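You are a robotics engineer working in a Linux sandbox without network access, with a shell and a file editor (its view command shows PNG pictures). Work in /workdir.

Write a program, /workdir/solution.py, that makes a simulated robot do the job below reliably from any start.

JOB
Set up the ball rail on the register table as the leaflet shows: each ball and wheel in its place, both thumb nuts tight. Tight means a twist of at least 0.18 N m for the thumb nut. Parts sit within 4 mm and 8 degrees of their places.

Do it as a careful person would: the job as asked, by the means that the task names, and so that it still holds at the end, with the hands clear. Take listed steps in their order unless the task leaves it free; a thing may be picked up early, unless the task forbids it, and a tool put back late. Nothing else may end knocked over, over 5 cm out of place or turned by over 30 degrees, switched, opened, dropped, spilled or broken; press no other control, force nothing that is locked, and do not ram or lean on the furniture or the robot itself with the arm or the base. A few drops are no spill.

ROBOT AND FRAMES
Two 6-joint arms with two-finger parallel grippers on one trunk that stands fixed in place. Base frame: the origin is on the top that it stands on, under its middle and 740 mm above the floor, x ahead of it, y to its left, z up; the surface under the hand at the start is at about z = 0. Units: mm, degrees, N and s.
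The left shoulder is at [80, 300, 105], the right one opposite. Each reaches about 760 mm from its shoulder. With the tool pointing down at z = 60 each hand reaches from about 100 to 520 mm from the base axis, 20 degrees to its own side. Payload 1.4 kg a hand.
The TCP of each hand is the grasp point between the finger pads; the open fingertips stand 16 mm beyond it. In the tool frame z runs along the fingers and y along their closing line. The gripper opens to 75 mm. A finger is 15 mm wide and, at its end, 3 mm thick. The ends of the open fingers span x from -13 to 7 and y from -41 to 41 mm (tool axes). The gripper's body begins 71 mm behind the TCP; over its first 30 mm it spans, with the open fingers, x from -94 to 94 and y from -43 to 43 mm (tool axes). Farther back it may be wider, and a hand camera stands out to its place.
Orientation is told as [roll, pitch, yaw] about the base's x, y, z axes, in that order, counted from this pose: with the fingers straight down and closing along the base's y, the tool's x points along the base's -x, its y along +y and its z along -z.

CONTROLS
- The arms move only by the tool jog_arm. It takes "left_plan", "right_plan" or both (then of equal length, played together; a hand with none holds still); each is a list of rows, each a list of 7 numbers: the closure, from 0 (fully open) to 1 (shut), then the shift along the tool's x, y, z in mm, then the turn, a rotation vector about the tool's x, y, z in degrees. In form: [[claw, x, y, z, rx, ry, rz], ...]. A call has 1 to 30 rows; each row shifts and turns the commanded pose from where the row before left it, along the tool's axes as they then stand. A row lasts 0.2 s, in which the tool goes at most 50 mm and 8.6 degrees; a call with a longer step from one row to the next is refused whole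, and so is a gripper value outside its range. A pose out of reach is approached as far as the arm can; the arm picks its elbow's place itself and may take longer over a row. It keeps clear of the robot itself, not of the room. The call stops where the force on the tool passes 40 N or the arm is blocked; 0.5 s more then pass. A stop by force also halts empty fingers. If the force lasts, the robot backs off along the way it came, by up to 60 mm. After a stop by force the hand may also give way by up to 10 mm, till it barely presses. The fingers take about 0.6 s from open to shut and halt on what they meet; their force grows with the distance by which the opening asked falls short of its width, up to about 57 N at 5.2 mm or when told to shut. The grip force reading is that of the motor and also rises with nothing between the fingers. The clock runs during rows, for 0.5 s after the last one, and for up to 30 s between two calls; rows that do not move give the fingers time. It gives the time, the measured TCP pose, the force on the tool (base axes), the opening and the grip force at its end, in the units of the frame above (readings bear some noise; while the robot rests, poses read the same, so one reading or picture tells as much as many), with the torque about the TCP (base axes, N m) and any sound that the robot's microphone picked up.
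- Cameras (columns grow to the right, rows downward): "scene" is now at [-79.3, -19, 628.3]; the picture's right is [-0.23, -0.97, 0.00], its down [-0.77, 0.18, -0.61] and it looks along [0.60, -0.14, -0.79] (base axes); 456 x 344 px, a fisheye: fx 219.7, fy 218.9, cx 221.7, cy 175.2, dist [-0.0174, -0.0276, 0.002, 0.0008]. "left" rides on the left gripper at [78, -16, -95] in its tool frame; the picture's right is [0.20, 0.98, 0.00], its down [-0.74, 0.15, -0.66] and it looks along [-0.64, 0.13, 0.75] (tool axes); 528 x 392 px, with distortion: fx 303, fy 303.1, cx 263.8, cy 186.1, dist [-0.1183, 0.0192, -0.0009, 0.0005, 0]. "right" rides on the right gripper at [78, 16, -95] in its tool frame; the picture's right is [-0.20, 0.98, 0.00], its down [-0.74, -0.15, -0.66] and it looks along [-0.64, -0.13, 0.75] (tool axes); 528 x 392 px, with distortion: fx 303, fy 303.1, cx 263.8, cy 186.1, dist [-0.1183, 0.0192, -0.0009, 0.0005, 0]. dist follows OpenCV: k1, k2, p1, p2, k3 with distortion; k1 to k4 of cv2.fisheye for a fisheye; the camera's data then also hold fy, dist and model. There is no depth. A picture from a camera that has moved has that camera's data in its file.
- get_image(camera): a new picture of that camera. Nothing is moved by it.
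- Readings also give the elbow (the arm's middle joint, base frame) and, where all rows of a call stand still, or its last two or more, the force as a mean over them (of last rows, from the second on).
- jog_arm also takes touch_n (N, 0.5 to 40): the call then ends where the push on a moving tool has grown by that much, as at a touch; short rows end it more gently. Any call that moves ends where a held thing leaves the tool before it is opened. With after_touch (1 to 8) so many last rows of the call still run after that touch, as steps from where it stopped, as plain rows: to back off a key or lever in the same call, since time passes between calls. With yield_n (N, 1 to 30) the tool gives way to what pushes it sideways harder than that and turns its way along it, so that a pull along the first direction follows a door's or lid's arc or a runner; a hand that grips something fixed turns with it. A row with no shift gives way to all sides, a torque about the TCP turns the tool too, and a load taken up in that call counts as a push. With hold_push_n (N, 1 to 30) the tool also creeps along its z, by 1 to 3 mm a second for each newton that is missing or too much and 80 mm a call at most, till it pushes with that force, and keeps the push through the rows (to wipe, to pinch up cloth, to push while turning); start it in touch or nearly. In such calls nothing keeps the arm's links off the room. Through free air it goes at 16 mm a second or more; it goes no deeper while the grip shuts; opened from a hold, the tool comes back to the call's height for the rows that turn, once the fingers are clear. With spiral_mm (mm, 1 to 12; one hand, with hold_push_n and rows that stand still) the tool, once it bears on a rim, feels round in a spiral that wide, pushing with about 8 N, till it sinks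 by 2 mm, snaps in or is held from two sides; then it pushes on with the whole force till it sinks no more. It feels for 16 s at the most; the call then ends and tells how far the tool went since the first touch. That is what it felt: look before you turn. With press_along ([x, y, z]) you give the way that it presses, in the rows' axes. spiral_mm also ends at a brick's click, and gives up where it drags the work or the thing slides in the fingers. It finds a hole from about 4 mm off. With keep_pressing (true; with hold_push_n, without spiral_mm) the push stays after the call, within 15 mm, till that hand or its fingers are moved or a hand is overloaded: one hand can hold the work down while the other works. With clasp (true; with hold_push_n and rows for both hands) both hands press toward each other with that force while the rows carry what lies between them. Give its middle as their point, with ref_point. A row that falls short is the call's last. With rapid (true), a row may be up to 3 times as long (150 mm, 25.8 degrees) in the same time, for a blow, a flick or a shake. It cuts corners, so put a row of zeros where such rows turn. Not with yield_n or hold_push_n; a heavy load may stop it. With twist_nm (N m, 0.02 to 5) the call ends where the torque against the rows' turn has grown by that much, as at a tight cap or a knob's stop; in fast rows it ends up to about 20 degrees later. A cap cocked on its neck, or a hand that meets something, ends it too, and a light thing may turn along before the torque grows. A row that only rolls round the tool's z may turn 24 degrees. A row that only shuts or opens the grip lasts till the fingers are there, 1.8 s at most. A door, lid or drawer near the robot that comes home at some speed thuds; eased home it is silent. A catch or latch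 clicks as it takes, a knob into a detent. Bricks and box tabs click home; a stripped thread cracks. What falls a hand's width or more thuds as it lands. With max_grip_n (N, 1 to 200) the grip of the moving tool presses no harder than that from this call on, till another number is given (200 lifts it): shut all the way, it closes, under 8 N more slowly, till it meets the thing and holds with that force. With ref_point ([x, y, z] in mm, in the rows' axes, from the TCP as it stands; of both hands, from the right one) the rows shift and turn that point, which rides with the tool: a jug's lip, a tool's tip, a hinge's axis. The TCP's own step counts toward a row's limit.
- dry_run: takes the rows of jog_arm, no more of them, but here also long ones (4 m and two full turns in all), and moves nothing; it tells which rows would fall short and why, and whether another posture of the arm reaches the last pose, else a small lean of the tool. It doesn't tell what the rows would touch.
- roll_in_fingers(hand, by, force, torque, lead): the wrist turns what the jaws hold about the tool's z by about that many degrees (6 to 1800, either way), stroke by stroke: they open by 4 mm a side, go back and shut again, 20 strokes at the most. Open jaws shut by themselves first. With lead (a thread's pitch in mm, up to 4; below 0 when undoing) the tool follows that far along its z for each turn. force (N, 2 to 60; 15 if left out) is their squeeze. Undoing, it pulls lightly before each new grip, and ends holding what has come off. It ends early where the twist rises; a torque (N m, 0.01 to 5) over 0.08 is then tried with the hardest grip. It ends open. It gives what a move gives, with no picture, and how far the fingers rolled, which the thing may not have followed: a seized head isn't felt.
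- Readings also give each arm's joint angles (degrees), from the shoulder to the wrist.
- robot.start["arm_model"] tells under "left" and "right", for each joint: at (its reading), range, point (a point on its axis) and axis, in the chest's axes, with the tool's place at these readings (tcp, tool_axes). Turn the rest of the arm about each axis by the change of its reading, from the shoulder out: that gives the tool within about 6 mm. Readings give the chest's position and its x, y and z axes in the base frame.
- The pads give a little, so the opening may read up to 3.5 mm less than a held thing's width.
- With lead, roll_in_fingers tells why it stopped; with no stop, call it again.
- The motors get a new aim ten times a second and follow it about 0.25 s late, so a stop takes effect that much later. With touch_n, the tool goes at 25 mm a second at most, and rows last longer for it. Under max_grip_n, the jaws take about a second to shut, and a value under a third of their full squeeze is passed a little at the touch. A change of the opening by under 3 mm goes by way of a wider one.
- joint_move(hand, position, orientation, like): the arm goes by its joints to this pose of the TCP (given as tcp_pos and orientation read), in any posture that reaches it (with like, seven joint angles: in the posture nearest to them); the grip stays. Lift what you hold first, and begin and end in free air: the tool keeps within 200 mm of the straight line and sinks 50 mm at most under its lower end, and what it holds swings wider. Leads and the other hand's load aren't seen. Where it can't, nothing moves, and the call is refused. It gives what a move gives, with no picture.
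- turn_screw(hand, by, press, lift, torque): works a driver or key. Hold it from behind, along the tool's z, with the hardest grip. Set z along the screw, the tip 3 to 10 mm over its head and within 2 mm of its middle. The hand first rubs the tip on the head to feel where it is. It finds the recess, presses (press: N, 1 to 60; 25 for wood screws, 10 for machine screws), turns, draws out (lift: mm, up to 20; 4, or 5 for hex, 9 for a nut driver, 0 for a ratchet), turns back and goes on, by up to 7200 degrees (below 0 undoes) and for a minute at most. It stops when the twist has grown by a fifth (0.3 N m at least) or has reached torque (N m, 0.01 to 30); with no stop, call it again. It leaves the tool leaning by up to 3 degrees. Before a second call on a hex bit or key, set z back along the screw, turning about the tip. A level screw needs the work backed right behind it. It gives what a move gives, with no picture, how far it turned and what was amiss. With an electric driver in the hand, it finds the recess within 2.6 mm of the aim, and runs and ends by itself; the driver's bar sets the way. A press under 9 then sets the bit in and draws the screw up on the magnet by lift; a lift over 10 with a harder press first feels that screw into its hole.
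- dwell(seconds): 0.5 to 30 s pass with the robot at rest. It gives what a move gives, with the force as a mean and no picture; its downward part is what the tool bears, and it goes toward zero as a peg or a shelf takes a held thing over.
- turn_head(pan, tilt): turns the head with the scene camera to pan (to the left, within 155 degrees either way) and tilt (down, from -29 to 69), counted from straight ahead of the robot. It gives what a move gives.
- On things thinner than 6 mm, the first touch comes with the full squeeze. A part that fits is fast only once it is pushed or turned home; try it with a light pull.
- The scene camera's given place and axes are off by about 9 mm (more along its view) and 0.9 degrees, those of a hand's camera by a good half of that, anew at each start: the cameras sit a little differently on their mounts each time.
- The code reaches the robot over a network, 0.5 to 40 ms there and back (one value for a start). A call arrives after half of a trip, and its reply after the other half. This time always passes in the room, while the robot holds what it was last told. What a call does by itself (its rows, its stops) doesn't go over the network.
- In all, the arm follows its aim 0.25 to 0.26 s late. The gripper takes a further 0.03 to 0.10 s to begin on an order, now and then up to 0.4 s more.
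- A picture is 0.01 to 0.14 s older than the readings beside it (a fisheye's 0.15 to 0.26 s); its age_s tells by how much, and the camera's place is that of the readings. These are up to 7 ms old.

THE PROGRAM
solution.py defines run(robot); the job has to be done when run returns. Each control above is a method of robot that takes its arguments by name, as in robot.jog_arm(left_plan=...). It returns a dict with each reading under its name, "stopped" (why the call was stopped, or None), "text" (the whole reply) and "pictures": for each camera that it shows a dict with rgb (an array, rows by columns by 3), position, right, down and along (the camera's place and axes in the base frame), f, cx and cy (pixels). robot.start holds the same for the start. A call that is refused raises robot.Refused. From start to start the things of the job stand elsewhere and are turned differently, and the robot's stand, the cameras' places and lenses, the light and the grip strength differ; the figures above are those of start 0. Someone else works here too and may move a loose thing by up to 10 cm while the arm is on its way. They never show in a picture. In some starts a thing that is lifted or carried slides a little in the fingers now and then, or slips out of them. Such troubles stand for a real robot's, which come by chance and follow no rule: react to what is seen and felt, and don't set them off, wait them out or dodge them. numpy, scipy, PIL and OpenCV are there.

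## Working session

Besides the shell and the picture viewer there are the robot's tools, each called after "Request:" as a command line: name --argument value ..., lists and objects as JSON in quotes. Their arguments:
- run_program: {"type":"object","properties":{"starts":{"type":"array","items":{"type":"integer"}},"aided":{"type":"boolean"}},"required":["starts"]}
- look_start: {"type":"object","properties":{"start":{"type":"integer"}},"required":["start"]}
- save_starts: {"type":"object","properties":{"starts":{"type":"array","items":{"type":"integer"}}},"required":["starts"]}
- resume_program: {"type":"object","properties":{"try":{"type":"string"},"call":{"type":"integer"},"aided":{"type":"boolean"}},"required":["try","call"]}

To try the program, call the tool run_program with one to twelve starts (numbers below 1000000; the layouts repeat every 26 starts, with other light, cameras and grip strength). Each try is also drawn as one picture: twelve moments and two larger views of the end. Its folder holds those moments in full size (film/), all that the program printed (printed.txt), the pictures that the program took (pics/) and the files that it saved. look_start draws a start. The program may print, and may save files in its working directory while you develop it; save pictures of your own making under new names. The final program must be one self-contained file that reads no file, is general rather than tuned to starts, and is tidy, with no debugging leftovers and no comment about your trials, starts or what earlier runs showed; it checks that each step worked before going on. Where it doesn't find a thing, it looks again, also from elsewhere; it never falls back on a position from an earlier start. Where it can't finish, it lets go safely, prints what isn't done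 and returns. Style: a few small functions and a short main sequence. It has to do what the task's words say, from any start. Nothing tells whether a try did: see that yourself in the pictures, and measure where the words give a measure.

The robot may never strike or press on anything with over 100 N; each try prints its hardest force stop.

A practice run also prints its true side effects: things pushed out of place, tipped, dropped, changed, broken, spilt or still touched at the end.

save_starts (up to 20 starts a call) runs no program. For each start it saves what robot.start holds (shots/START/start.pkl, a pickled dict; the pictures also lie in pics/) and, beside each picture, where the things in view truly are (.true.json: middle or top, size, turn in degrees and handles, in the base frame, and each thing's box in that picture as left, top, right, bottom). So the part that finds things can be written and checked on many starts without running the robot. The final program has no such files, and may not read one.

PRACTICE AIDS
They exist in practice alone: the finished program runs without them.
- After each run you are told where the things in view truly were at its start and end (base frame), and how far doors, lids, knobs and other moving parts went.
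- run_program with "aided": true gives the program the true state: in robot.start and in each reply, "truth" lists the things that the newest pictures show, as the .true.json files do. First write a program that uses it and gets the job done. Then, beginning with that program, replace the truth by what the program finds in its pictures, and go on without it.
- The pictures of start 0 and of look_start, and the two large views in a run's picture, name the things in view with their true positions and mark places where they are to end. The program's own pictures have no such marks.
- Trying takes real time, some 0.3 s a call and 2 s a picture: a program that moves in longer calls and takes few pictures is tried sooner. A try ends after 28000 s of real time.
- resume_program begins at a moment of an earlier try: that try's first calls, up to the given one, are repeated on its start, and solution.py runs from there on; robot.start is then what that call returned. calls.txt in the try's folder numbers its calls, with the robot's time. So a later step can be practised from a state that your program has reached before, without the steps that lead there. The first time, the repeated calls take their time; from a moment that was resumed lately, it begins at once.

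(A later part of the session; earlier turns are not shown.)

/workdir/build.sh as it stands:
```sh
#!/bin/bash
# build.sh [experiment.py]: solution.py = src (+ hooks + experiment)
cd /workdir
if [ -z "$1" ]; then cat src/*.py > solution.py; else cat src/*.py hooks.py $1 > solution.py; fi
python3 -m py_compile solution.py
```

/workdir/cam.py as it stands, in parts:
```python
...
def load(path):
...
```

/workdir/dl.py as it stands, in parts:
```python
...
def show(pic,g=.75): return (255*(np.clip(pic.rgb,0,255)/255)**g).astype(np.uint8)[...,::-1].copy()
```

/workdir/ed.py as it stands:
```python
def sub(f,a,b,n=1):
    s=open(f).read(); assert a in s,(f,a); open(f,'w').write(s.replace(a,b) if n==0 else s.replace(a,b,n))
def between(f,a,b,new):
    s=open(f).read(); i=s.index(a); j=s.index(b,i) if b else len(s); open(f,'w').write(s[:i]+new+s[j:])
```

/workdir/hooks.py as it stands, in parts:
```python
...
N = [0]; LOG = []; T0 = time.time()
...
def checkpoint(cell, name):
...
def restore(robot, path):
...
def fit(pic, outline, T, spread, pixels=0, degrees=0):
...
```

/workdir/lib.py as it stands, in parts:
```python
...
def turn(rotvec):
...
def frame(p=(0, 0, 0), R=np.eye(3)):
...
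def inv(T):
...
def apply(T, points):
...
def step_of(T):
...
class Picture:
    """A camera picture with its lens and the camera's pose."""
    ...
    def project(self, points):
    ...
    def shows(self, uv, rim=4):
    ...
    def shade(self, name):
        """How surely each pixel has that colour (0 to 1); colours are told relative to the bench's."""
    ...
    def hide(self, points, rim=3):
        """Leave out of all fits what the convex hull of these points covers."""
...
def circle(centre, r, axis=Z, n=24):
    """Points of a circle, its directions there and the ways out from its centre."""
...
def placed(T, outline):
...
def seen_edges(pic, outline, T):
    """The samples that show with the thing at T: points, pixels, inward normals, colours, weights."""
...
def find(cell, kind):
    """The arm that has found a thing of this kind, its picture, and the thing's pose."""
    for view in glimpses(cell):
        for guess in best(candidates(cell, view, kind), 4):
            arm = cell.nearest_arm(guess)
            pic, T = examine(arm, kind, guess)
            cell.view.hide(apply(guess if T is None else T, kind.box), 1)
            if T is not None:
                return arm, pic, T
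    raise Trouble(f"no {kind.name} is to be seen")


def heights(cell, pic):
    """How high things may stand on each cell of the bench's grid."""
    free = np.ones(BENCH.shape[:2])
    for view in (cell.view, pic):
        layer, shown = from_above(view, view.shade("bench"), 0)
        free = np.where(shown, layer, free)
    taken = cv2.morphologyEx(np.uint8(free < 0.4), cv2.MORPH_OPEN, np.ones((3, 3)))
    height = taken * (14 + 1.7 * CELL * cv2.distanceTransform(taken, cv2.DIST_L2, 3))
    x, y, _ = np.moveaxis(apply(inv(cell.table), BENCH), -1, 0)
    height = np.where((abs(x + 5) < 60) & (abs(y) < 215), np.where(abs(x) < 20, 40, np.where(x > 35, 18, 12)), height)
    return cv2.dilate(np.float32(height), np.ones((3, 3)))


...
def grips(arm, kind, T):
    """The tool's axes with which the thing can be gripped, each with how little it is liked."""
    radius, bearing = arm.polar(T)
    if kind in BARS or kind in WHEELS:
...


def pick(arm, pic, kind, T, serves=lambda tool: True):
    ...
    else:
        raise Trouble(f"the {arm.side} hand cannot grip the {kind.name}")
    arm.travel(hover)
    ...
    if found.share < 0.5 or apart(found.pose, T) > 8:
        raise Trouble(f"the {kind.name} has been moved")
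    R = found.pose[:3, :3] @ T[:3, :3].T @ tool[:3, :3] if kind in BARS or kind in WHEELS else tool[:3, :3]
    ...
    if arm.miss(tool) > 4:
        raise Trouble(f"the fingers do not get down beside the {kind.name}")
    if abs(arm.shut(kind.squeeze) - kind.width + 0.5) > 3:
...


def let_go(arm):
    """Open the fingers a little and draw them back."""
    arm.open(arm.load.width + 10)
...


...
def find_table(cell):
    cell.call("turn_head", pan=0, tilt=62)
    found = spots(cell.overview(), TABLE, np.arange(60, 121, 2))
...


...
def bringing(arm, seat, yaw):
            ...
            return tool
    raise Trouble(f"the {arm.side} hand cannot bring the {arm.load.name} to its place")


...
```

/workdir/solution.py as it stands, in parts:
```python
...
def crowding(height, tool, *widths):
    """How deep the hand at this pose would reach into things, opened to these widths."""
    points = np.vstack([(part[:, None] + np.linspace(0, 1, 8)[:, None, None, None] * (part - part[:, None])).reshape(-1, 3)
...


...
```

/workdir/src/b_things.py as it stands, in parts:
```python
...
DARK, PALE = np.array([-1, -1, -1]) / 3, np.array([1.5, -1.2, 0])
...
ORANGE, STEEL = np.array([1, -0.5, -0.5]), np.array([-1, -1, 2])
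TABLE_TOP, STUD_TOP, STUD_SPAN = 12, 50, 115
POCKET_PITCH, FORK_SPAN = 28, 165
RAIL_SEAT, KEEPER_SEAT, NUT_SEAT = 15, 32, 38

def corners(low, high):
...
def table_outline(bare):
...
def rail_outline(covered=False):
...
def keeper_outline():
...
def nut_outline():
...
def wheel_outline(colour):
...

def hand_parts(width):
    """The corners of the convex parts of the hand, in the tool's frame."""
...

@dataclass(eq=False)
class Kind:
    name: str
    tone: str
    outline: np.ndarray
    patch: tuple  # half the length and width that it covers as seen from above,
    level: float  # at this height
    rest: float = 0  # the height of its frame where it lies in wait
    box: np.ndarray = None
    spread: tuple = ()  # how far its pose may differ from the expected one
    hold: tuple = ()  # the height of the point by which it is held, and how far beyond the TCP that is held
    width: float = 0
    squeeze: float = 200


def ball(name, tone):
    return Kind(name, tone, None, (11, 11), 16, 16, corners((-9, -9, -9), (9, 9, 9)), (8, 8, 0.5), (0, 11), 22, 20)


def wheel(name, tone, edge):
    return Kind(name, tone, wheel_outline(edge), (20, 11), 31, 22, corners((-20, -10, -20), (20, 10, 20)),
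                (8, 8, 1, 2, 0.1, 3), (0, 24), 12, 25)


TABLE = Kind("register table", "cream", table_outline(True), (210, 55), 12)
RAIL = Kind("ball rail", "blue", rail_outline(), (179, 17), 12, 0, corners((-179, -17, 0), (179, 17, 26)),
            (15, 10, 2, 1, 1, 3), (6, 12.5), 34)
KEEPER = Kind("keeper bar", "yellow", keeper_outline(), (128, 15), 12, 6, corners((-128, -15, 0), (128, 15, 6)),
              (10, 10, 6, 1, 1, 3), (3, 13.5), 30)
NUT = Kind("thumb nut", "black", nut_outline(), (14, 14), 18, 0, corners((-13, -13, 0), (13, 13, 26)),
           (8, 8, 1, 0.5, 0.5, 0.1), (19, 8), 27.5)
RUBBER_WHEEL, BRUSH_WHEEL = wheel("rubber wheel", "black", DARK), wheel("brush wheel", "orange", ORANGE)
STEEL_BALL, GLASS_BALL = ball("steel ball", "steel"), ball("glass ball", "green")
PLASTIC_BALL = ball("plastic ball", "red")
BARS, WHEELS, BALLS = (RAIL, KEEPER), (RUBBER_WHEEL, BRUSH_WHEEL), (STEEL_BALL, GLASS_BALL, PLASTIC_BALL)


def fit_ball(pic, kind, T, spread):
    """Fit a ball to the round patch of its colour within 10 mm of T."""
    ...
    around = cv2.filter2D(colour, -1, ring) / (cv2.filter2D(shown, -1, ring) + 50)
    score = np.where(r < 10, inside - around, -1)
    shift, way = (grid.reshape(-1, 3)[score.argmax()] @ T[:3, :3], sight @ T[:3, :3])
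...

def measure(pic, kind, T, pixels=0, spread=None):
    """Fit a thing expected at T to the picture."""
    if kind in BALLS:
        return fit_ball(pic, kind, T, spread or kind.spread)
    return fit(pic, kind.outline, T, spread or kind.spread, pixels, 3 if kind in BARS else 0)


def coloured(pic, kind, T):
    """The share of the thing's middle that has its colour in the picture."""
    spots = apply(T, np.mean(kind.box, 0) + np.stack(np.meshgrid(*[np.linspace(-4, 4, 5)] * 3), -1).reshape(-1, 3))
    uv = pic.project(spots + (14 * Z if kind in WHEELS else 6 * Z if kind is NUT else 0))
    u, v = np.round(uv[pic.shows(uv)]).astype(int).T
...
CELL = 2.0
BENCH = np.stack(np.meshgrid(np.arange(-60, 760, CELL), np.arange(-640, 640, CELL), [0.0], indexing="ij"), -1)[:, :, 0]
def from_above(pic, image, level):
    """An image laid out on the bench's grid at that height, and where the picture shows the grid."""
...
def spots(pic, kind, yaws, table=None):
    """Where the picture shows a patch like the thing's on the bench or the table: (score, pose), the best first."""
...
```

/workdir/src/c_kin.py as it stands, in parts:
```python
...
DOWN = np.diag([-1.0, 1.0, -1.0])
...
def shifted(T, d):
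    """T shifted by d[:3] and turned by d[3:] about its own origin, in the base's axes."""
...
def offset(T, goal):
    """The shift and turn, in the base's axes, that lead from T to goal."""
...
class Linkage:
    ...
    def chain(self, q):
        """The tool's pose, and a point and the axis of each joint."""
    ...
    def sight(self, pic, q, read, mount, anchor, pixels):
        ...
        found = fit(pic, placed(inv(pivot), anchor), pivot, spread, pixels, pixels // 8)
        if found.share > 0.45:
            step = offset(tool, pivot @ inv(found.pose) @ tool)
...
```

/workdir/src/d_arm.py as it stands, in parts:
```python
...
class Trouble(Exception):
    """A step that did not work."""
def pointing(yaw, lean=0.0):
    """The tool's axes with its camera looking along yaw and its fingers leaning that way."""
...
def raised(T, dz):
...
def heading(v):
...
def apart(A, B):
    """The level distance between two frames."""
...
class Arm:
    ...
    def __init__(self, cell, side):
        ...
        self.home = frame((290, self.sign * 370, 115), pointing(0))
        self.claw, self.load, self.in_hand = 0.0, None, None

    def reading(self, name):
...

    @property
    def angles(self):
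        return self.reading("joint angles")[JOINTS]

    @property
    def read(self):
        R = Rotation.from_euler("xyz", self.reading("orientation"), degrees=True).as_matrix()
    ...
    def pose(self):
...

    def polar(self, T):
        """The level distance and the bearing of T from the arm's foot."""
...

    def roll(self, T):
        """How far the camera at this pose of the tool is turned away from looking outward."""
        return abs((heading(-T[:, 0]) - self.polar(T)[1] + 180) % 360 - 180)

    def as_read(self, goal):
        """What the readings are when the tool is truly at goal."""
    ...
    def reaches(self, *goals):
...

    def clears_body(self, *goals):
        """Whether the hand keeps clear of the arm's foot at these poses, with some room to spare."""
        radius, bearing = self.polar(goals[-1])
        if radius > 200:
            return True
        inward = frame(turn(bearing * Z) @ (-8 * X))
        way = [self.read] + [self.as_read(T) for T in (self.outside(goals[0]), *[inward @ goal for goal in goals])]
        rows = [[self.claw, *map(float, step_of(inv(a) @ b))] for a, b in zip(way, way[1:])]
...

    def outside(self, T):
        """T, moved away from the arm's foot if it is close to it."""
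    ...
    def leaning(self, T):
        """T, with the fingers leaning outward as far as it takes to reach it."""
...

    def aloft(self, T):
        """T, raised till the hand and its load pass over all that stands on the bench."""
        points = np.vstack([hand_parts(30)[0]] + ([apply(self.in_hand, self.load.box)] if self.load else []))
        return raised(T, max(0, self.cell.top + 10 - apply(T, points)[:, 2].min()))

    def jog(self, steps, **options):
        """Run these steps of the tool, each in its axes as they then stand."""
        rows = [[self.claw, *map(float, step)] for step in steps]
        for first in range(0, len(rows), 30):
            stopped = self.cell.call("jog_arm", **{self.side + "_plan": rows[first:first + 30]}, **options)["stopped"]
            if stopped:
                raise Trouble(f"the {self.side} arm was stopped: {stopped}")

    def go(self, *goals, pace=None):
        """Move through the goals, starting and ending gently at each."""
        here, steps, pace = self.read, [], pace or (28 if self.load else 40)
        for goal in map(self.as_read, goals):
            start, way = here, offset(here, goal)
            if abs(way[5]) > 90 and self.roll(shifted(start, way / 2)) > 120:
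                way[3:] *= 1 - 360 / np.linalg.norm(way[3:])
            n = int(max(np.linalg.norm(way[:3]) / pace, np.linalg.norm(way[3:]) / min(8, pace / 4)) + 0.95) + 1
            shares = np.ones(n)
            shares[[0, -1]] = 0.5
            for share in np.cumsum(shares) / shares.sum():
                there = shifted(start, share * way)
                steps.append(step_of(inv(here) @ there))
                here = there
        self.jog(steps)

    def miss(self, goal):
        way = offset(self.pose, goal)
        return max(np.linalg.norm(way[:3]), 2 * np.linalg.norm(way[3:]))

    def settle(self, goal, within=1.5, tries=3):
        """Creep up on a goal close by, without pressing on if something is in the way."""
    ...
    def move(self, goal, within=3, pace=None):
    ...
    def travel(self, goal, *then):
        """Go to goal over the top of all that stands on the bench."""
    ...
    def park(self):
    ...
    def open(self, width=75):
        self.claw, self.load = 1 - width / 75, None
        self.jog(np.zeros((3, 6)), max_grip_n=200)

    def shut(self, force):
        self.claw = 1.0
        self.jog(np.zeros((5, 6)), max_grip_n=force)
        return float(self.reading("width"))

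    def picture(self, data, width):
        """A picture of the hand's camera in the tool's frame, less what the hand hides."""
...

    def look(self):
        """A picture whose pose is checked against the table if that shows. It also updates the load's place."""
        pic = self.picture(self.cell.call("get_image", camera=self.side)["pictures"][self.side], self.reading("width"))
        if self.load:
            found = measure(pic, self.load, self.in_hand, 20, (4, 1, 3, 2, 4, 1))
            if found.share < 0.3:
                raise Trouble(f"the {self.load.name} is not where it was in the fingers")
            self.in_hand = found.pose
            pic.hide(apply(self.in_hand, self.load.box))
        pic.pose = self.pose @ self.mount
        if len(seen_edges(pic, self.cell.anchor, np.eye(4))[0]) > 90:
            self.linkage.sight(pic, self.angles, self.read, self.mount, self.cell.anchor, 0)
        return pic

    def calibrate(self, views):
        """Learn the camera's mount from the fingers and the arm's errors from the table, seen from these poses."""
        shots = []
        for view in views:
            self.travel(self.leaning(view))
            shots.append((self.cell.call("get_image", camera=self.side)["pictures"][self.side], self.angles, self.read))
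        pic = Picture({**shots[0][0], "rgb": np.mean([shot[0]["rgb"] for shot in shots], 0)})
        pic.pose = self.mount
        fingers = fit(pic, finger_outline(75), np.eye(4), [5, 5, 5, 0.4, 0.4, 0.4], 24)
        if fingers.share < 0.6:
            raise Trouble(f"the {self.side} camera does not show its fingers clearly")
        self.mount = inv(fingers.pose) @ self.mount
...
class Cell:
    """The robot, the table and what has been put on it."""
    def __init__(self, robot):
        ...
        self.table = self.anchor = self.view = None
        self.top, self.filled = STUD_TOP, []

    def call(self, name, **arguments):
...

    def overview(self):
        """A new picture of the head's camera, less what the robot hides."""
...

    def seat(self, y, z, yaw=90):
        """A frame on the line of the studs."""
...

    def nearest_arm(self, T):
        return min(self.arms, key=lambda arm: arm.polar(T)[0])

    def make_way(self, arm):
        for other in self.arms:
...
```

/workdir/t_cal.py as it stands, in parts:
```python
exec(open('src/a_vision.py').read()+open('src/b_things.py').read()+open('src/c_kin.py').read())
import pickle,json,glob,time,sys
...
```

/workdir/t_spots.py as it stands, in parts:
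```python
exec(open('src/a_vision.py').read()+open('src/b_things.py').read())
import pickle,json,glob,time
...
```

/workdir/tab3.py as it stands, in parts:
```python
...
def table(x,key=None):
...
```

```bash
cd /workdir && cp -r src src_bak1 && python3 - <<'E'
from ed import *
f='src/b_things.py'
between(f,'@dataclass(eq=False)','def fit_ball','''@dataclass(eq=False)
class Kind:
    name: str
    tone: str
    outline: np.ndarray
    patch: tuple  # half the length and width that it covers as seen from above,
    level: float  # at this height
    rest: float = 0  # the height of its frame where it lies in wait
    box: np.ndarray = None
    spread: tuple = ()  # how far its pose may differ from the expected one where it lies,
    play: tuple = ()  # and in the fingers
    hold: tuple = ()  # the height of the point by which it is held, and how far beyond the TCP that is held
    width: float = 0
    squeeze: float = 200


def ball(name, tone):
    return Kind(name, tone, None, (11, 11), 16, 16, corners((-9, -9, -9), (9, 9, 9)), (8, 8, 0.5), (3, 0.5, 2), (0, 11), 22, 25)


def wheel(name, tone, edge):
    return Kind(name, tone, wheel_outline(edge), (20, 11), 31, 22, corners((-21, -10, -22), (21, 10, 22)),
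                (8, 8, 1, 2, 0.1, 3), (3, 0.5, 3, 0.5, 0.1, 0.5), (0, 24), 12, 30)


TABLE = Kind("register table", "cream", table_outline(True), (210, 55), 12)
RAIL = Kind("ball rail", "blue", rail_outline(), (179, 17), 12, 0, corners((-179, -17, 0), (179, 17, 26)),
            (15, 10, 2, 1, 1, 3), (4, 1, 3, 0.7, 4, 0.7), (6, 12.5), 34)
KEEPER = Kind("keeper bar", "yellow", keeper_outline(), (128, 15), 12, 6, corners((-128, -15, 0), (128, 15, 6)),
              (10, 10, 6, 1, 1, 3), (4, 1, 3, 0.7, 4, 0.7), (3, 13.5), 30)
NUT = Kind("thumb nut", "black", nut_outline(), (14, 14), 18, 0, corners((-13, -13, 0), (13, 13, 26)),
           (8, 8, 0.5, 0.5, 0.5, 0.1), (2, 0.5, 1.5, 0.5, 1.5, 0.1), (19, 8), 27.5)
RUBBER_WHEEL, BRUSH_WHEEL = wheel("rubber wheel", "black", DARK), wheel("brush wheel", "orange", ORANGE)
STEEL_BALL, GLASS_BALL, PLASTIC_BALL = ball("steel ball", "steel"), ball("glass ball", "green"), ball("plastic ball", "red")
BARS, WHEELS, BALLS = (RAIL, KEEPER), (RUBBER_WHEEL, BRUSH_WHEEL), (STEEL_BALL, GLASS_BALL, PLASTIC_BALL)


''')
sub(f,'score = np.where(r < 10, inside - around, -1)','score = np.where(r < 10, inside - 1.3 * around, -1)')
between(f,'def measure(','def coloured','''def measure(pic, kind, T, pixels=0, spread=None):
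    """Fit a thing expected at T to the picture; a bar is also tried one pocket to either side."""
    spread = spread or kind.spread
    if kind in BALLS:
        return fit_ball(pic, kind, T, spread)
    found = fit(pic, kind.outline, T, spread, pixels, 3 if kind in BARS else 0)
    others = [fit(pic, kind.outline, found.pose @ frame(k * POCKET_PITCH * X), spread) for k in (1, -1) if kind in BARS]
    return max([found] + others, key=lambda one: one.share - (0 if one is found else 0.02))


''')
sub(f,'RAIL_SEAT, KEEPER_SEAT, NUT_SEAT = 15, 32, 38','RAIL_SEAT, KEEPER_SEAT, NUT_SEAT, THREAD_TOP = 15, 32, 38, 44')
sub('src/c_kin.py','if found.share > 0.45:','if found.share > (0.5 if pixels else 0.35):')

f='src/d_arm.py'
sub(f,'''        self.claw, self.load, self.in_hand = 0.0, None, None
''','''        self.claw, self.load, self.in_hand, self.origin = 0.0, None, None, None
''')
sub(f,'''    @property
    def angles(self):''','''    @property
    def width(self):
        return float(self.reading("width"))

    @property
    def angles(self):''')
sub(f,'''    def polar(self, T):''','''    def holding(self, T):
        """The tool's pose with its load at T."""
        return T @ inv(self.in_hand)

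    def polar(self, T):''')
between(f,'    def roll(self','    def as_read','''    def roll(self, T):
        """How far the camera at this pose of the tool is turned away from looking outward."""
        return (heading(-T[:, 0]) - self.polar(T)[1] + 180) % 360 - 180

''')
between(f,'    def clears_body','    def outside','''    def clears_body(self, *goals):
        """Whether the hand keeps clear of the robot at these poses, with some room to spare."""
        inward = frame(turn(self.polar(goals[-1])[1] * Z) @ (-8 * X))
        way = [self.read] + [self.as_read(T) for T in (self.outside(goals[0]), *[inward @ goal for goal in goals])]
        return not any("fall short" in key for key in self.cell.robot.dry_run(**{self.side + "_plan": self.rows(way)}))

''')
between(f,'    def aloft','    def miss','''    def aloft(self, T):
        """T, raised till the hand and its load pass over all that stands on the bench."""
        points = np.vstack([hand_parts(30)[0], CAMERA] + ([apply(self.in_hand, self.load.box)] if self.load else []))
        return raised(T, max(0, self.cell.top + 10 - apply(T, points)[:, 2].min()))

    def rows(self, way):
        return [[self.claw, *map(float, step_of(inv(a) @ b))] for a, b in zip(way, way[1:])]

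    def jog(self, way, **options):
        """Move through these poses, given as they read, one a row. Tells whether twist_nm stopped the move."""
        rows = self.rows([self.read, *way])
        for first in range(0, len(rows), 30):
            stopped = self.cell.call("jog_arm", **{self.side + "_plan": rows[first:first + 30]}, **options)["stopped"]
            if stopped and "twist_nm" in options and "torque" in stopped:
                return True
            if stopped:
                raise Trouble(f"the {self.side} arm was {stopped}")
        return False

    def go(self, *goals, pace=None):
        """Move through the goals, starting and ending gently at each."""
        way, pace = [self.read], pace or (28 if self.load else 40)
        for goal in map(self.as_read, goals):
            start, leg = way[-1], offset(way[-1], goal)
            if abs(leg[5]) > 90 and abs(self.roll(shifted(start, leg / 2))) > 120:
                leg[3:] *= 1 - 360 / np.linalg.norm(leg[3:])
            shares = np.ones(int(max(np.linalg.norm(leg[:3]) / pace, np.linalg.norm(leg[3:]) / min(8, pace / 4)) + 0.95) + 1)
            shares[[0, -1]] = 0.5
            way += [shifted(start, share * leg) for share in np.cumsum(shares) / shares.sum()]
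        self.jog(way[1:])

''')
sub(f,'self.jog(np.zeros((3, 6)), max_grip_n=200)','self.jog([self.read] * 3, max_grip_n=200)')
sub(f,'''        self.jog(np.zeros((5, 6)), max_grip_n=force)
        return float(self.reading("width"))''','''        self.jog([self.read] * 5, max_grip_n=force)''')
sub(f,'''    def shut(self, force):
        self.claw = 1.0''','''    def grip(self, kind):
        self.claw = 1.0''')
sub(f,'''max_grip_n=force)''','''max_grip_n=kind.squeeze)
        if abs(self.width - kind.width + 0.5) > 3:
            raise Trouble(f"the fingers missed the {kind.name}")''')
between(f,'    def look(self):','    def calibrate','''    def look(self):
        """A picture whose pose is checked against the table if that shows. It also updates the load's place."""
        pic = self.picture(self.cell.call("get_image", camera=self.side)["pictures"][self.side], self.width)
        if self.load:
            found = measure(pic, self.load, self.in_hand, 20, self.load.play)
            if found.share < 0.25 or abs(self.width - self.load.width) > 4:
                raise Trouble(f"the {self.load.name} is not where it was in the fingers")
            self.in_hand = found.pose
            pic.hide(apply(self.in_hand, self.load.box))
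        pic.pose = self.pose @ self.mount
        self.cell.hide_robot(pic, [arm for arm in self.cell.arms if arm is not self])
        if len(seen_edges(pic, self.cell.anchor, np.eye(4))[0]) > 90:
            self.linkage.sight(pic, self.angles, self.read, self.mount, self.cell.anchor, 0)
        return pic

    def look_at(self, T):
        """A picture of the place T, with the open hand well above it."""
        radius, bearing = self.polar(T)
        yaw = bearing - self.sign * (90 if radius < 170 else 0)
        self.cell.make_way(self)
        self.claw = 0.0
        self.travel(frame(self.linkage.base + turn(bearing * Z) @ (np.clip(radius - 20, 180, 320), 0, 100), pointing(yaw)))
        return self.look()

''')
between(f,'    def overview','    def seat','''    def hide_robot(self, pic, arms):
        """Leave the robot's trunk and feet and these arms out of the picture."""
        pic.hide(corners((-55, -55, 0), (55, 55, 60)))
        for arm in self.arms:
            pic.hide(arm.linkage.base + corners((-40, -105, 0), (40, 105, 5)))
        for arm in arms:
            tool, joints, _ = arm.linkage.chain(arm.angles)
            for a, b in zip([arm.linkage.base, *joints[1:]], joints[1:]):
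                pic.hide(np.vstack([end + corners([-25] * 3, [25] * 3) for end in (a, b)]), 1)
            pic.hide(apply(tool, corners((-40, -70, -140), (30, 70, 16))), 1)

    def overview(self):
        """A new picture of the head's camera."""
        self.view = Picture(self.call("get_image", camera="scene")["pictures"]["scene"])
        self.view.hide(corners((-50, -50, 0), (50, 50, 300)))
        self.hide_robot(self.view, self.arms)
        return self.view

''')
between(f,'    def nearest_arm','    def make_way','''    def arm_for(self, T, liked=None):
        """The liked arm if T is well within its reach, else the nearer one."""
        return liked if liked and liked.polar(T)[0] < 480 else min(self.arms, key=lambda arm: arm.polar(T)[0])

''')
sub('src/b_things.py','''def hand_parts(width):''','''CAMERA = corners((70, -25, -110), (98, 25, -80))


def hand_parts(width):''')
E
cat > src/e_steps.py <<'E'


# ---------------------------------------------------------------- finding things

def on_table(cell, points, rim=0):
    x, y, _ = np.moveaxis(apply(inv(cell.table), points), -1, 0)
    return (abs(x + 5) < 52 + rim) & (abs(y) < 207 + rim)


def candidates(cell, pic, kind, count, near=None):
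    """The likeliest places of a thing of this kind in the picture, other than in its seat."""
    found = []
    for score, T in spots(pic, kind, np.arange(-90, 90, 3) if kind in BARS else [heading(cell.table[:, 1])], cell.table):
        x, y, _ = apply(inv(cell.table), T[:3, 3])
        score -= 0.3 * on_table(cell, T[:3, 3]) + max(0, cell.arm_for(T).polar(T)[0] - 400) / 300
        if -320 < x < 340 and abs(y) < 470 and not any(apart(T, seat) < 16 for seat in cell.filled):
            found.append((score - (0 if near is None else apart(T, near) / 500), T))
    return [T for _, T in sorted(found, key=lambda spot: -spot[0])[:count]]


def grounded(cell, pic, kind, T):
    """T, slid along the line of sight to the height of what the thing lies on."""
    height = kind.rest
    if kind in BALLS:
        uv = pic.project(circle(T[:3, 3] - 7 * Z, 15)[0])
        u, v = np.round(uv[pic.shows(uv)]).astype(int).T
        height = kind.rest if pic.shade("wood")[v, u].sum() > 0.3 * len(u) else 11
    if on_table(cell, T[:3, 3]):
        height = TABLE_TOP + (11 if kind in BALLS else kind.rest)
    sight = T[:3, 3] - pic.pose[:3, 3]
    return frame(sight * (height - T[2, 3]) / sight[2]) @ T


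def examine(arm, kind, guess):
    """Look at a place; gives the picture and the pose of such a thing there, if there is one."""
    pic = arm.look_at(guess)
    for T in candidates(arm.cell, pic, kind, 3, guess):
        found = measure(pic, kind, grounded(arm.cell, pic, kind, T), 30 if kind in BARS else 12)
        if found.share > 0.45 and (kind in BARS + BALLS or coloured(pic, kind, found.pose) > 0.4):
            return pic, found.pose
    return pic, None


def glimpses(cell):
    """Pictures of the bench from ever other places, each with how many of its candidates are worth a look."""
    yield cell.view, 1
    cell.make_way(None)
    yield cell.overview(), 3
    for bearing in (-20, 20, 55, 95):
        for arm in cell.arms:
            for radius in (200, 340) if bearing < 90 else (200,):
                yield arm.look_at(frame(arm.linkage.base + turn(-arm.sign * bearing * Z) @ (radius * X))), 1
    cell.make_way(None)
    yield cell.overview(), 5


def find(cell, kind, liked=None):
    """The arm that has found a thing of this kind, its picture, and the thing's pose."""
    for view, count in glimpses(cell):
        for guess in candidates(cell, view, kind, count, frame(liked.linkage.base) if liked else None):
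            arm = cell.arm_for(guess, liked)
            pic, T = examine(arm, kind, guess)
            if T is not None and cell.arm_for(T, arm) is not arm:
                arm = cell.arm_for(T)
                pic, T = examine(arm, kind, T)
            cell.view.hide(apply(guess if T is None else T, kind.box), 1)
            if T is not None:
                return arm, pic, T
    raise Trouble(f"no {kind.name} is to be seen")


def holes(kind):
    return [STUD_SPAN * X, -STUD_SPAN * X] if kind in BARS else [0 * X]


def in_place(arm, kind, seat):
    """Look whether such a thing sits in the seat."""
    pic = arm.look_at(seat)
    found = measure(pic, kind, seat, 8, (0.5, 0.5, 4, 1, 1, 0.1) if kind is NUT else None)
    miss = np.linalg.norm(apply(found.pose, holes(kind)) - apply(seat, holes(kind)), axis=1).max()
    if kind in BALLS:
        return found.share > 0.35 and miss < 7
    return found.share > 0.4 and miss < 3.5 and (kind in BARS or coloured(pic, kind, found.pose) > 0.4)


# ---------------------------------------------------------------- picking up and setting down

def heights(cell, pic):
    """How high things may stand on each cell of the bench's grid."""
    ground = np.dstack([np.ones(BENCH.shape[:2]), np.zeros(BENCH.shape[:2])])
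    for view in (cell.view, pic):
        layers, shown = from_above(view, np.dstack([view.shade("bench"), view.shade("wood")]), 15)
        ground[shown] = layers[shown]
    taken = cv2.morphologyEx(np.uint8(ground.sum(-1) < 0.4), cv2.MORPH_OPEN, np.ones((4, 4)))
    height = np.where(taken, 16 + 1.5 * CELL * cv2.distanceTransform(taken, cv2.DIST_L2, 3), 8 * ground[..., 1])
    x = apply(inv(cell.table), BENCH)[..., 0]
    height = np.where(on_table(cell, BENCH, 8), np.where(abs(x) < 20, 40, np.where(x > 35, 18, 12)), height)
    return cv2.dilate(np.float32(height), np.ones((3, 3)))


def crowding(height, tool, *widths):
    """How deep the hand at this pose would reach into things, opened to these widths."""
    points = np.vstack([(part[:, None] + np.linspace(0, 1, 8)[:, None, None, None] * (part - part[:, None])).reshape(-1, 3)
                        for width in widths for part in hand_parts(width)] + [CAMERA])
    points = apply(tool, points)
    i, j = np.clip(np.round((points - BENCH[0, 0])[:, :2] / CELL).astype(int), 0, np.array(height.shape) - 1).T
    return np.max(height[i, j] + 4 - points[:, 2], initial=0)


def grip_pose(kind, T, R):
    return frame(apply(T, kind.hold[0] * Z), R) @ frame(-kind.hold[1] * Z)


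def grips(arm, kind, T):
    """The tool's axes with which the thing can be gripped, each with how little it is liked."""
    radius, bearing = arm.polar(T)
    leans, rolls = (-20, -30) if radius < 125 else (0, 10, 20, 30, -15, -30), range(-90, 91, 15)
    if kind in BARS + WHEELS:
        return [(abs(lean), T[:3, :3] @ pointing(0, lean)) for lean in leans]
    if kind is NUT:
        return [(abs(lean) + abs(roll) / 30, pointing(bearing + roll, lean)) for roll in rolls for lean in leans]
    return [(abs(lean) / 2 + abs(roll) / 30, pointing(bearing, lean) @ turn(roll * Z)) for roll in rolls for lean in leans]


def choose_grip(arm, pic, kind, T):
    """The tool's pose for the best grip that the arm reaches."""
    pic.hide(apply(T, kind.box), 5)
    height = heights(arm.cell, pic)
    tools = [(dislike, grip_pose(kind, T, R)) for dislike, R in grips(arm, kind, T)]
    weight = 0 if kind in BARS + WHEELS else 5
    for _, tool in sorted(tools, key=lambda grip: grip[0] + weight * crowding(height, grip[1], kind.width, kind.width + 14)):
        hover = tool @ frame(-35 * Z)
        if arm.reaches(tool, hover, raised(tool, 52 if kind in BARS else 24)) and arm.clears_body(hover, tool):
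            return tool
    raise Trouble(f"the {arm.side} hand cannot grip the {kind.name}")


def pick(arm, pic, kind, T):
    """Pick up the thing at T, as seen in that picture."""
    if abs(arm.roll(T @ frame(R=DOWN))) > 90:
        T = T @ frame(R=turn(180 * Z))
    tool = choose_grip(arm, pic, kind, T)
    if kind not in BARS + WHEELS:
        T = frame(T[:3, 3], turn((heading(tool[:, 1]) - 90) * Z))
    arm.travel(tool @ frame(-35 * Z))
    found = measure(arm.look(), kind, T, 10)
    if found.share < 0.4 or apart(found.pose, T) > 10:
        raise Trouble(f"the {kind.name} has been moved")
    tool = found.pose @ inv(T) @ tool
    arm.open(kind.width + 14)
    arm.move(tool @ frame(-20 * Z), 2, pace=14)
    arm.move(tool, 1.5, pace=10)
    if arm.miss(tool) > 5:
        raise Trouble(f"the fingers do not get down beside the {kind.name}")
    arm.grip(kind)
    arm.load, arm.origin, arm.in_hand = kind, found.pose, inv(arm.pose) @ found.pose
    arm.in_hand[1, 3] = 0
    arm.move(raised(arm.pose, 24), 5, pace=14)


def fetch(cell, kind, liked=None):
    """Find such a thing and pick it up; gives the arm that holds it."""
    arm, pic, T = find(cell, kind, liked)
    pick(arm, pic, kind, T)
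    return arm


def carry(arm, goal):
    """Bring the load above the goal. A bar is turned beside the table, where there is room for it."""
    cell, here = arm.cell, arm.pose @ arm.in_hand
    if arm.load not in BARS:
        return arm.travel(arm.leaning(arm.aloft(arm.holding(goal))))
    start, end = (frame([*T[:2, 3], 70 if on_table(cell, T[:3, 3], 20) else 52], turn(heading(T[:, 0]) * Z)) for T in (here, goal))
    arm.move(arm.holding(start), 5, pace=20)
    if apart(start, end) > 30:
        arm.look()
        aside = [frame(apply(cell.table, (30, arm.sign * 345, 70)), T[:3, :3]) for T in (start, end)]
        arm.go(*map(arm.holding, (*aside, end)))


def let_go(arm):
    """Open the fingers a little and draw them back."""
    arm.open(min(75, arm.width + 11))
    arm.move(arm.leaning(arm.pose @ frame(-35 * Z)), 6, pace=25)


def set_down(arm, T):
    carry(arm, T)
    arm.move(arm.holding(raised(T, 15)), 2, pace=14)
    arm.move(arm.holding(raised(T, -1)), 2, pace=5)
    let_go(arm)


def wiggle(arm, radius):
    """Circle ever wider, up to radius, and come back to the middle."""
    n = int(6 * radius) + 6
    k = np.arange(1, n + 1)
    size = np.minimum(np.minimum(k / (n - 4), 1), (n - k) / 2)
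    arm.jog([shifted(arm.read, s * np.array([radius * np.cos(a), radius * np.sin(a), 0, 0, 0, np.sin(0.6 * a)])) for a, s in zip(k, size)])


def lower(arm, seat, rim):
    """Lower the load into its seat, feeling the way past what may catch it rim above that."""
    def lack():
        return apply(inv(seat) @ arm.pose @ arm.in_hand, holes(arm.load))[:, 2].max()

    over = raised(seat, rim + 4)
    for radius in (2.5, 3.5, 5, 5):
        arm.move(arm.holding(over), 2, pace=12)
        arm.look()
        arm.settle(arm.holding(over), 1.0, 4)
        arm.go(arm.holding(raised(seat, max(rim - 10, -4))), pace=4)
        if lack() > rim - 3.3:
            wiggle(arm, radius)
        if lack() <= rim - 3.3:
            return arm.go(raised(arm.pose, -lack() - 2), pace=5)
    raise Trouble(f"the {arm.load.name} does not go into its place")


def aim_round(arm, seat):
    """Choose the most upright lean, along the rail, at which the tool brings a ball or a wheel to the seat."""
    for lean in range(0, 31, 5):
        arm.in_hand[:3, :3] = (seat[:3, :3] @ pointing(0, lean)).T @ seat[:3, :3]
        if arm.reaches(arm.holding(seat), arm.holding(raised(seat, 20))):
            return
    raise Trouble(f"the {arm.side} hand cannot bring the {arm.load.name} to its place")


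def free_spot(cell, pic):
    """A place on the bench in front of the table with room around it, which both hands reach."""
    height = heights(cell, pic)
    places = [cell.table @ frame((x, y, 0)) for x in (-105, -130) for y in (10, -10, 30, -35, 55)]
    return min(places, key=lambda T: np.sum(height[np.linalg.norm(BENCH - T[:3, 3], axis=-1) < 42] > 10))


def facing(arm, T):
    """T, turned so that the hand that holds a nut there looks outward."""
    return frame(T[:3, 3], turn(arm.polar(T)[1] * Z))


# ---------------------------------------------------------------- the steps

def find_table(cell):
    """Find the table from the head, and tie both hands' readings to it."""
    cell.call("turn_head", pan=0, tilt=62)
    found = spots(cell.overview(), TABLE, np.arange(60, 121, 2))
    if not found:
        raise Trouble("the register table is not to be seen")
    cell.table = found[0][1] @ frame((0, -5, 0), turn(-90 * Z))
    cell.anchor = placed(cell.table, TABLE.outline)
    views = [((-45, 150, 115), 0), ((-35, 70, 90), 45), ((0, 0, 85), 90), ((-10, 160, 95), 80)]
    for arm in cell.arms:
        arm.calibrate([cell.table @ frame((x, arm.sign * y, z), pointing(-arm.sign * yaw)) for (x, y, z), yaw in views])
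        arm.park()
    cell.overview()


def put_bar(cell, kind, seats):
    arm = fetch(cell, kind)
    seat = seats[0] @ frame(R=turn((90 + arm.sign * 90) * Z))
    carry(arm, seat)
    lower(arm, seat, STUD_TOP - seat[2, 3])
    let_go(arm)
    return arm


def put_ball(cell, kind, seats):
    arm = fetch(cell, kind)
    seat = min(seats, key=lambda seat: arm.polar(seat)[0]) @ frame(10 * Z, turn((90 + arm.sign * 90) * Z))
    aim_round(arm, seat)
    arm.travel(frame(cell.table[:3, :3] @ (-45, 0, 18)) @ arm.holding(seat), arm.holding(raised(seat, 18)))
    arm.look()
    arm.move(arm.holding(raised(seat, 10)), 2, pace=10)
    arm.move(arm.holding(seat), 2.5, pace=8)
    let_go(arm)
    return arm


def put_nut(cell, kind, seats):
    arm = cell.arm_for(seats[0])
    holder, pic, T = find(cell, kind, arm)
    pick(holder, pic, kind, T)
    if holder is not arm:
        spot = free_spot(cell, pic)
        set_down(holder, facing(holder, spot))
        pic, T = examine(arm, kind, spot)
        if T is None:
            raise Trouble("the thumb nut is not where it was set down")
        pick(arm, pic, kind, T)
    seat = facing(arm, seats[0])
    carry(arm, seat)
    lower(arm, seat, STUD_TOP - THREAD_TOP)
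    let_go(arm)
    return arm


def put_wheel(cell, kind, seats):
    arm = fetch(cell, kind)
    seat = seats[0] @ frame(R=turn((90 + arm.sign * 90) * Z))
    aim_round(arm, seat)
    carry(arm, seat)
    arm.look()
    arm.move(arm.leaning(arm.holding(raised(seat, 33))), 1.5, pace=14)
    lower(arm, seat, 9.5)
    let_go(arm)
    return arm


def place(cell, put, kind, seats):
    """Put a thing of this kind into each of the seats, and see that it sits there."""
    def empty():
        return [seat for seat in seats if not any(seat is other for other in cell.filled)]

    def check(arm):
        cell.filled += [seat for seat in empty() if in_place(arm or cell.arm_for(seat), kind, seat)]

    if cell.troubled:
        check(None)
    while count := len(empty()):
        check(put(cell, kind, empty()))
        if len(empty()) == count:
            raise Trouble(f"the {kind.name} is not in its place")


def lay_bar(cell, kind, height):
    seat = cell.seat(0, height)
    place(cell, put_bar, kind, [seat])
    cell.filled.pop()
    parts = [placed(cell.table, table_outline(False)), placed(cell.seat(0, RAIL_SEAT), rail_outline(kind is KEEPER))]
    cell.anchor = np.concatenate(parts + ([placed(seat, KEEPER.outline)] if kind is KEEPER else []))


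def drop_balls(cell, kind, pockets):
    place(cell, put_ball, kind, [cell.seat((4 - pocket) * POCKET_PITCH, TABLE_TOP + 11) for pocket in pockets])


def start_nut(cell, side):
    place(cell, put_nut, NUT, [cell.seat(side * STUD_SPAN, THREAD_TOP)])
    cell.top = THREAD_TOP + 26


def set_wheel(cell, kind, side):
    place(cell, put_wheel, kind, [cell.seat(side * FORK_SPAN, TABLE_TOP + 22)])


def around_nut(arm, seat, rolls):
    """The tool's poses, as they read, with the fingers around the nut on that seat."""
    bearing = arm.polar(seat)[1]
    return [arm.as_read(grip_pose(NUT, raised(seat, 2), pointing(bearing + roll))) for roll in rolls]


def cinch(arm, friction):
    """Turn on in small steps; tells whether the twist has reached 0.38 N m beyond the wrist's friction."""
    while arm.roll(arm.pose) > -115:
        arm.jog([arm.read @ frame(R=turn(4 * Z))])
        if arm.reading("moment")[2] > friction + 0.38:
            return True
    return False


def tighten_nut(cell, side):
    """Screw the nut down stroke by stroke till it is tight."""
    seat = cell.seat(side * STUD_SPAN, NUT_SEAT)
    arm = cell.arm_for(seat)
    start = grip_pose(NUT, raised(seat, 3), pointing(arm.polar(seat)[1] + 112))
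    cell.make_way(arm)
    arm.travel(raised(start, 25))
    arm.look()
    arm.open(46)
    arm.move(start, 1.5, pace=10)
    frictions = [0.08]
    for _ in range(18):
        arm.grip(NUT)
        if not arm.jog(around_nut(arm, seat, np.linspace(104, -88, 25)), twist_nm=0.17):
            frictions.append(arm.reading("moment")[2])
        elif cinch(arm, max(0.05, np.median(frictions))):
            let_go(arm)
            if not in_place(arm, NUT, seat):
                raise Trouble("the thumb nut has stuck above the keeper bar")
            return
        arm.open(46)
        roll = arm.roll(arm.pose)
        arm.jog(around_nut(arm, seat, np.linspace(roll, 112, int((112 - roll) / 7.5) + 2)))
        arm.settle(start, 2)
    raise Trouble("the thumb nut does not get tight")
E
cat > src/f_main.py <<'E'


# ---------------------------------------------------------------- the job

STEPS = [("find the register table", find_table),
         ("ball rail on the studs", lay_bar, RAIL, RAIL_SEAT),
         ("steel balls in pockets 1 and 2", drop_balls, STEEL_BALL, (1, 2)),
         ("glass balls in pockets 3 and 4", drop_balls, GLASS_BALL, (3, 4)),
         ("plastic balls in pockets 5 to 7", drop_balls, PLASTIC_BALL, (5, 6, 7)),
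         ("keeper bar on the studs", lay_bar, KEEPER, KEEPER_SEAT),
         ("left thumb nut on its stud", start_nut, 1),
         ("left thumb nut tight", tighten_nut, 1),
         ("right thumb nut on its stud", start_nut, -1),
         ("right thumb nut tight", tighten_nut, -1),
         ("rubber wheel in the left fork", set_wheel, RUBBER_WHEEL, 1),
         ("brush wheel in the right fork", set_wheel, BRUSH_WHEEL, -1)]


def clear_hands(cell):
    """Put back what the hands still hold, and park them."""
    for arm in sorted(cell.arms, key=lambda arm: -arm.miss(arm.home)):
        if arm.load and arm.width > arm.load.width - 5:
            set_down(arm, arm.origin)
        elif arm.width < 70:
            let_go(arm)
        arm.open()
        arm.park()


def attempt(cell, step, *arguments):
    """Do a step, starting it afresh with free hands if it goes wrong; tells whether it got done."""
    cell.troubled = False
    for _ in range(6):
        try:
            if cell.troubled:
                clear_hands(cell)
                cell.overview()
            step(cell, *arguments)
            return True
        except (Trouble, cell.robot.Refused) as trouble:
            print("Trouble:", trouble)
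            cell.troubled = True
    return False


def run(robot):
    cell = Cell(robot)
    to_do = list(STEPS)
    while to_do and attempt(cell, *to_do[0][1:]):
        to_do.pop(0)
    attempt(cell, clear_hands)
    print("Not done: " + "; ".join(step[0] for step in to_do) if to_do else "The ball rail is set up.")
E
python3 - <<'E'
from ed import *
sub('src/e_steps.py','''        return [seat for seat in seats if not any(seat is other for other in cell.filled)]''','''        return [seat for seat in seats if not any(np.allclose(seat, other) for other in cell.filled)]''')
sub('src/d_arm.py','self.top, self.filled = STUD_TOP, []','self.top, self.filled, self.troubled = STUD_TOP, [], False')
s=open('hooks.py').read()
s+='''
def traced(name, show):
    f = globals()[name]
    def g(*a, **k):
        r = f(*a, **k); print(f'   [{N[0]}] {name}', show(r, *a, **k)); return r
    globals()[name] = g
traced('choose_grip', lambda r, arm, pic, kind, T: (arm.side, kind.name, T[:3, 3], 'lean %.0f roll %.0f' % (np.degrees(np.arccos(min(1, -r[2, 2]))), arm.roll(r))))
traced('in_place', lambda r, arm, kind, seat: (kind.name, bool(r)))
traced('wiggle', lambda r, arm, radius: (radius, (arm.pose @ arm.in_hand)[:3, 3]))
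traced('lower', lambda r, arm, seat, rim: step_of(inv(seat) @ arm.pose @ arm.in_hand))
traced('cinch', lambda r, arm, friction: (r, friction, arm.reading('moment')))
_attempt = attempt
def attempt(cell, step, *a):
    r = _attempt(cell, step, *a); cell.done = getattr(cell, 'done', 0) + 1
    checkpoint(cell, str(cell.done)); return r
def resume(robot, path, done, until=99):
    cell = restore(robot, path); cell.done = done
    for step in STEPS[done:until]:
        if not attempt(cell, *step[1:]): print('FAILED', step[0]); break
    attempt(cell, clear_hands)
'''
open('hooks.py','w').write(s)
E
cat > x2.py <<'E'

def run(robot):
    resume(robot, '/workdir/runs/017_start0/cp_keeper.pkl', 6)
E
: > x0.py; ./build.sh x2.py
```

```text
(no output)
```

Request:
resume_program --try "017_start0" --call 212

```text
start 0: the program ran to its end; ended at 835 s after 270 calls; force stops 0; side effects: none; picture: runs/022_start0/film.png
truly, at the start (base frame, mm): ball rail middle [288.0, -379.0, 13.0], turned 4.0 degrees; keeper bar middle [285.0, 240.0, 15.0], turned 0.0 degrees; steel ball middle [147.0, 125.0, 16.0], turned -90.0 degrees; glass ball middle [147.0, 167.0, 16.0], turned -90.0 degrees; rubber wheel middle [353.0, -241.0, 22.0], turned -90.0 degrees; brush wheel middle [353.0, -161.0, 22.0], turned -90.0 degrees; thumb nut middle [349.0, 155.0, 13.0], turned -157.0 degrees; thumb nut middle [358.0, 62.0, 13.0], turned 164.0 degrees; orange ink can middle [595.0, 285.0, 46.0], turned -80.0 degrees; colour strip middle [220.0, 375.0, 14.0], turned 0.0 degrees; post nut middle [345.0, 485.0, 12.0], turned -180.0 degrees; green ink can middle [585.0, 420.0, 46.0], turned -87.0 degrees; leaflet middle [515.0, -30.0, 133.0], turned -96.0 degrees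; colour strip middle [220.0, 525.0, 14.0], turned 0.0 degrees; front cover middle [220.0, 600.0, 14.0], turned 0.0 degrees
truly, at the end (base frame, mm): ball rail middle [254.0, -40.0, 28.0], turned 90.0 degrees; keeper bar middle [254.0, -41.0, 35.0], turned -90.0 degrees; steel ball middle [254.0, 43.0, 23.0], turned -98.0 degrees; glass ball middle [253.0, -13.0, 23.0], turned -104.0 degrees; glass ball middle [255.0, -40.0, 23.0], turned 48.0 degrees; plastic ball middle [255.0, -69.0, 23.0], turned -108.0 degrees; rubber wheel middle [253.0, 125.0, 34.0], turned -90.0 degrees; brush wheel middle [255.0, -206.0, 34.0], turned -90.0 degrees; thumb nut middle [255.0, 75.0, 51.0], turned 144.0 degrees; thumb nut middle [255.0, -155.0, 51.0], turned -155.0 degrees; colour strip middle [220.0, 375.0, 14.0], turned 0.0 degrees; colour strip middle [220.0, 450.0, 14.0], turned 0.0 degrees; post nut middle [345.0, 485.0, 12.0], turned -180.0 degrees; front cover middle [220.0, 600.0, 14.0], turned 0.0 degrees; green ink can middle [585.0, 420.0, 46.0], turned -87.0 degrees; orange ink can middle [595.0, 285.0, 46.0], turned -80.0 degrees
426] fit sight n=2160 share 0.55 step [-0.52 -0.31 -0.2  -0.03 -0.01 -0.12]
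   [426] fit examine_black n=74 share 0.45 step [ 7.5  -2.35 -0.07 -0.35  0.    1.34]
   [426] fit examine_black n=74 share 0.04 step [ 5.55 -4.89  0.09  0.05 -0.   -0.08]
   [426] fit examine_black n=74 share 0.40 step [-6.82 -2.35  0.16 -0.11  0.   -1.03]
   [430] fit sight n=2160 share 0.44 step [-0.22  2.43  1.82  0.21 -0.39  0.12]
   [430] fit examine_black n=74 share 0.92 step [ 1.3  -2.48 -0.31  0.25  0.    0.06]
   [431] choose_grip ('right', 'rubber wheel', array([ 340.48, -238.7 ,   21.69]), 'lean 0 roll 78')
   [433] fit sight n=2160 share 0.50 step [-0.23 -0.62 -0.49  0.06  0.19  0.34]
   [433] fit pick_black n=74 share 0.84 step [-0.71 -0.42  0.38  2.09 -0.    1.35]
   [442] fit look_black n=74 share 0.96 step [-0.11 -0.03  0.83  0.01  0.    0.02]
   [442] fit sight n=2160 share 0.63 step [-1.2   1.17 -0.65  0.13 -0.06  0.05]
   [446] fit look_black n=74 share 0.38 step [ 1.17  0.06  2.31 -0.02 -0.   -0.02]
   [446] fit sight n=2160 share 0.58 step [0.07 0.23 1.1  0.07 0.02 0.12]
   [449] lower [-0.85  0.3   4.98 -0.49 -0.83 -0.  ]
   [454] fit sight n=2160 share 0.62 step [ 0.93 -0.91  0.26 -0.02 -0.1  -0.45]
   [454] fit in_place_black n=74 share 0.67 step [-0.14  1.42  0.31  0.49 -0.    1.34]
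   [454] in_place ('rubber wheel', True)
#### checkpoint 11 call 454 t=802.8 real=770
   [456] fit sight n=2160 share 0.57 step [ 0.23 -1.2   0.24 -0.03 -0.22 -0.11]
   [456] fit examine_orange n=74 share 0.81 step [-0.66  1.52  0.18  0.38 -0.    0.05]
   [457] choose_grip ('right', 'brush wheel', array([ 340.48, -158.66,   22.18]), 'lean 0 roll 63')
   [459] fit sight n=2160 share 0.49 step [-0.15  0.11 -0.1   0.04  0.13  0.05]
   [459] fit pick_orange n=74 share 0.80 step [-0.04 -1.06  0.04  1.33 -0.    1.3 ]
   [466] fit look_orange n=74 share 0.82 step [-1.89  0.02  0.54  0.01  0.    0.01]
   [466] fit sight n=2160 share 0.65 step [-0.72  0.25  0.06  0.01 -0.02  0.1 ]
   [470] fit look_orange n=74 share 0.76 step [-0.54  0.05  0.71 -0.05 -0.    0.01]
   [470] fit sight n=2160 share 0.55 step [ 0.16  0.41 -0.1  -0.02 -0.06  0.1 ]
   [474] lower [-0.42  1.02  2.31  0.07  0.35 -0.18]
   [479] fit sight n=2160 share 0.59 step [ 0.06 -0.23 -0.17  0.05 -0.07 -0.18]
   [479] fit in_place_orange n=74 share 0.71 step [-0.75 -0.09  0.73  0.25  0.   -0.3 ]
   [479] in_place ('brush wheel', True)
#### checkpoint 12 call 479 t=830.8 real=824
#### checkpoint 13 call 482 t=835.0 real=829
```

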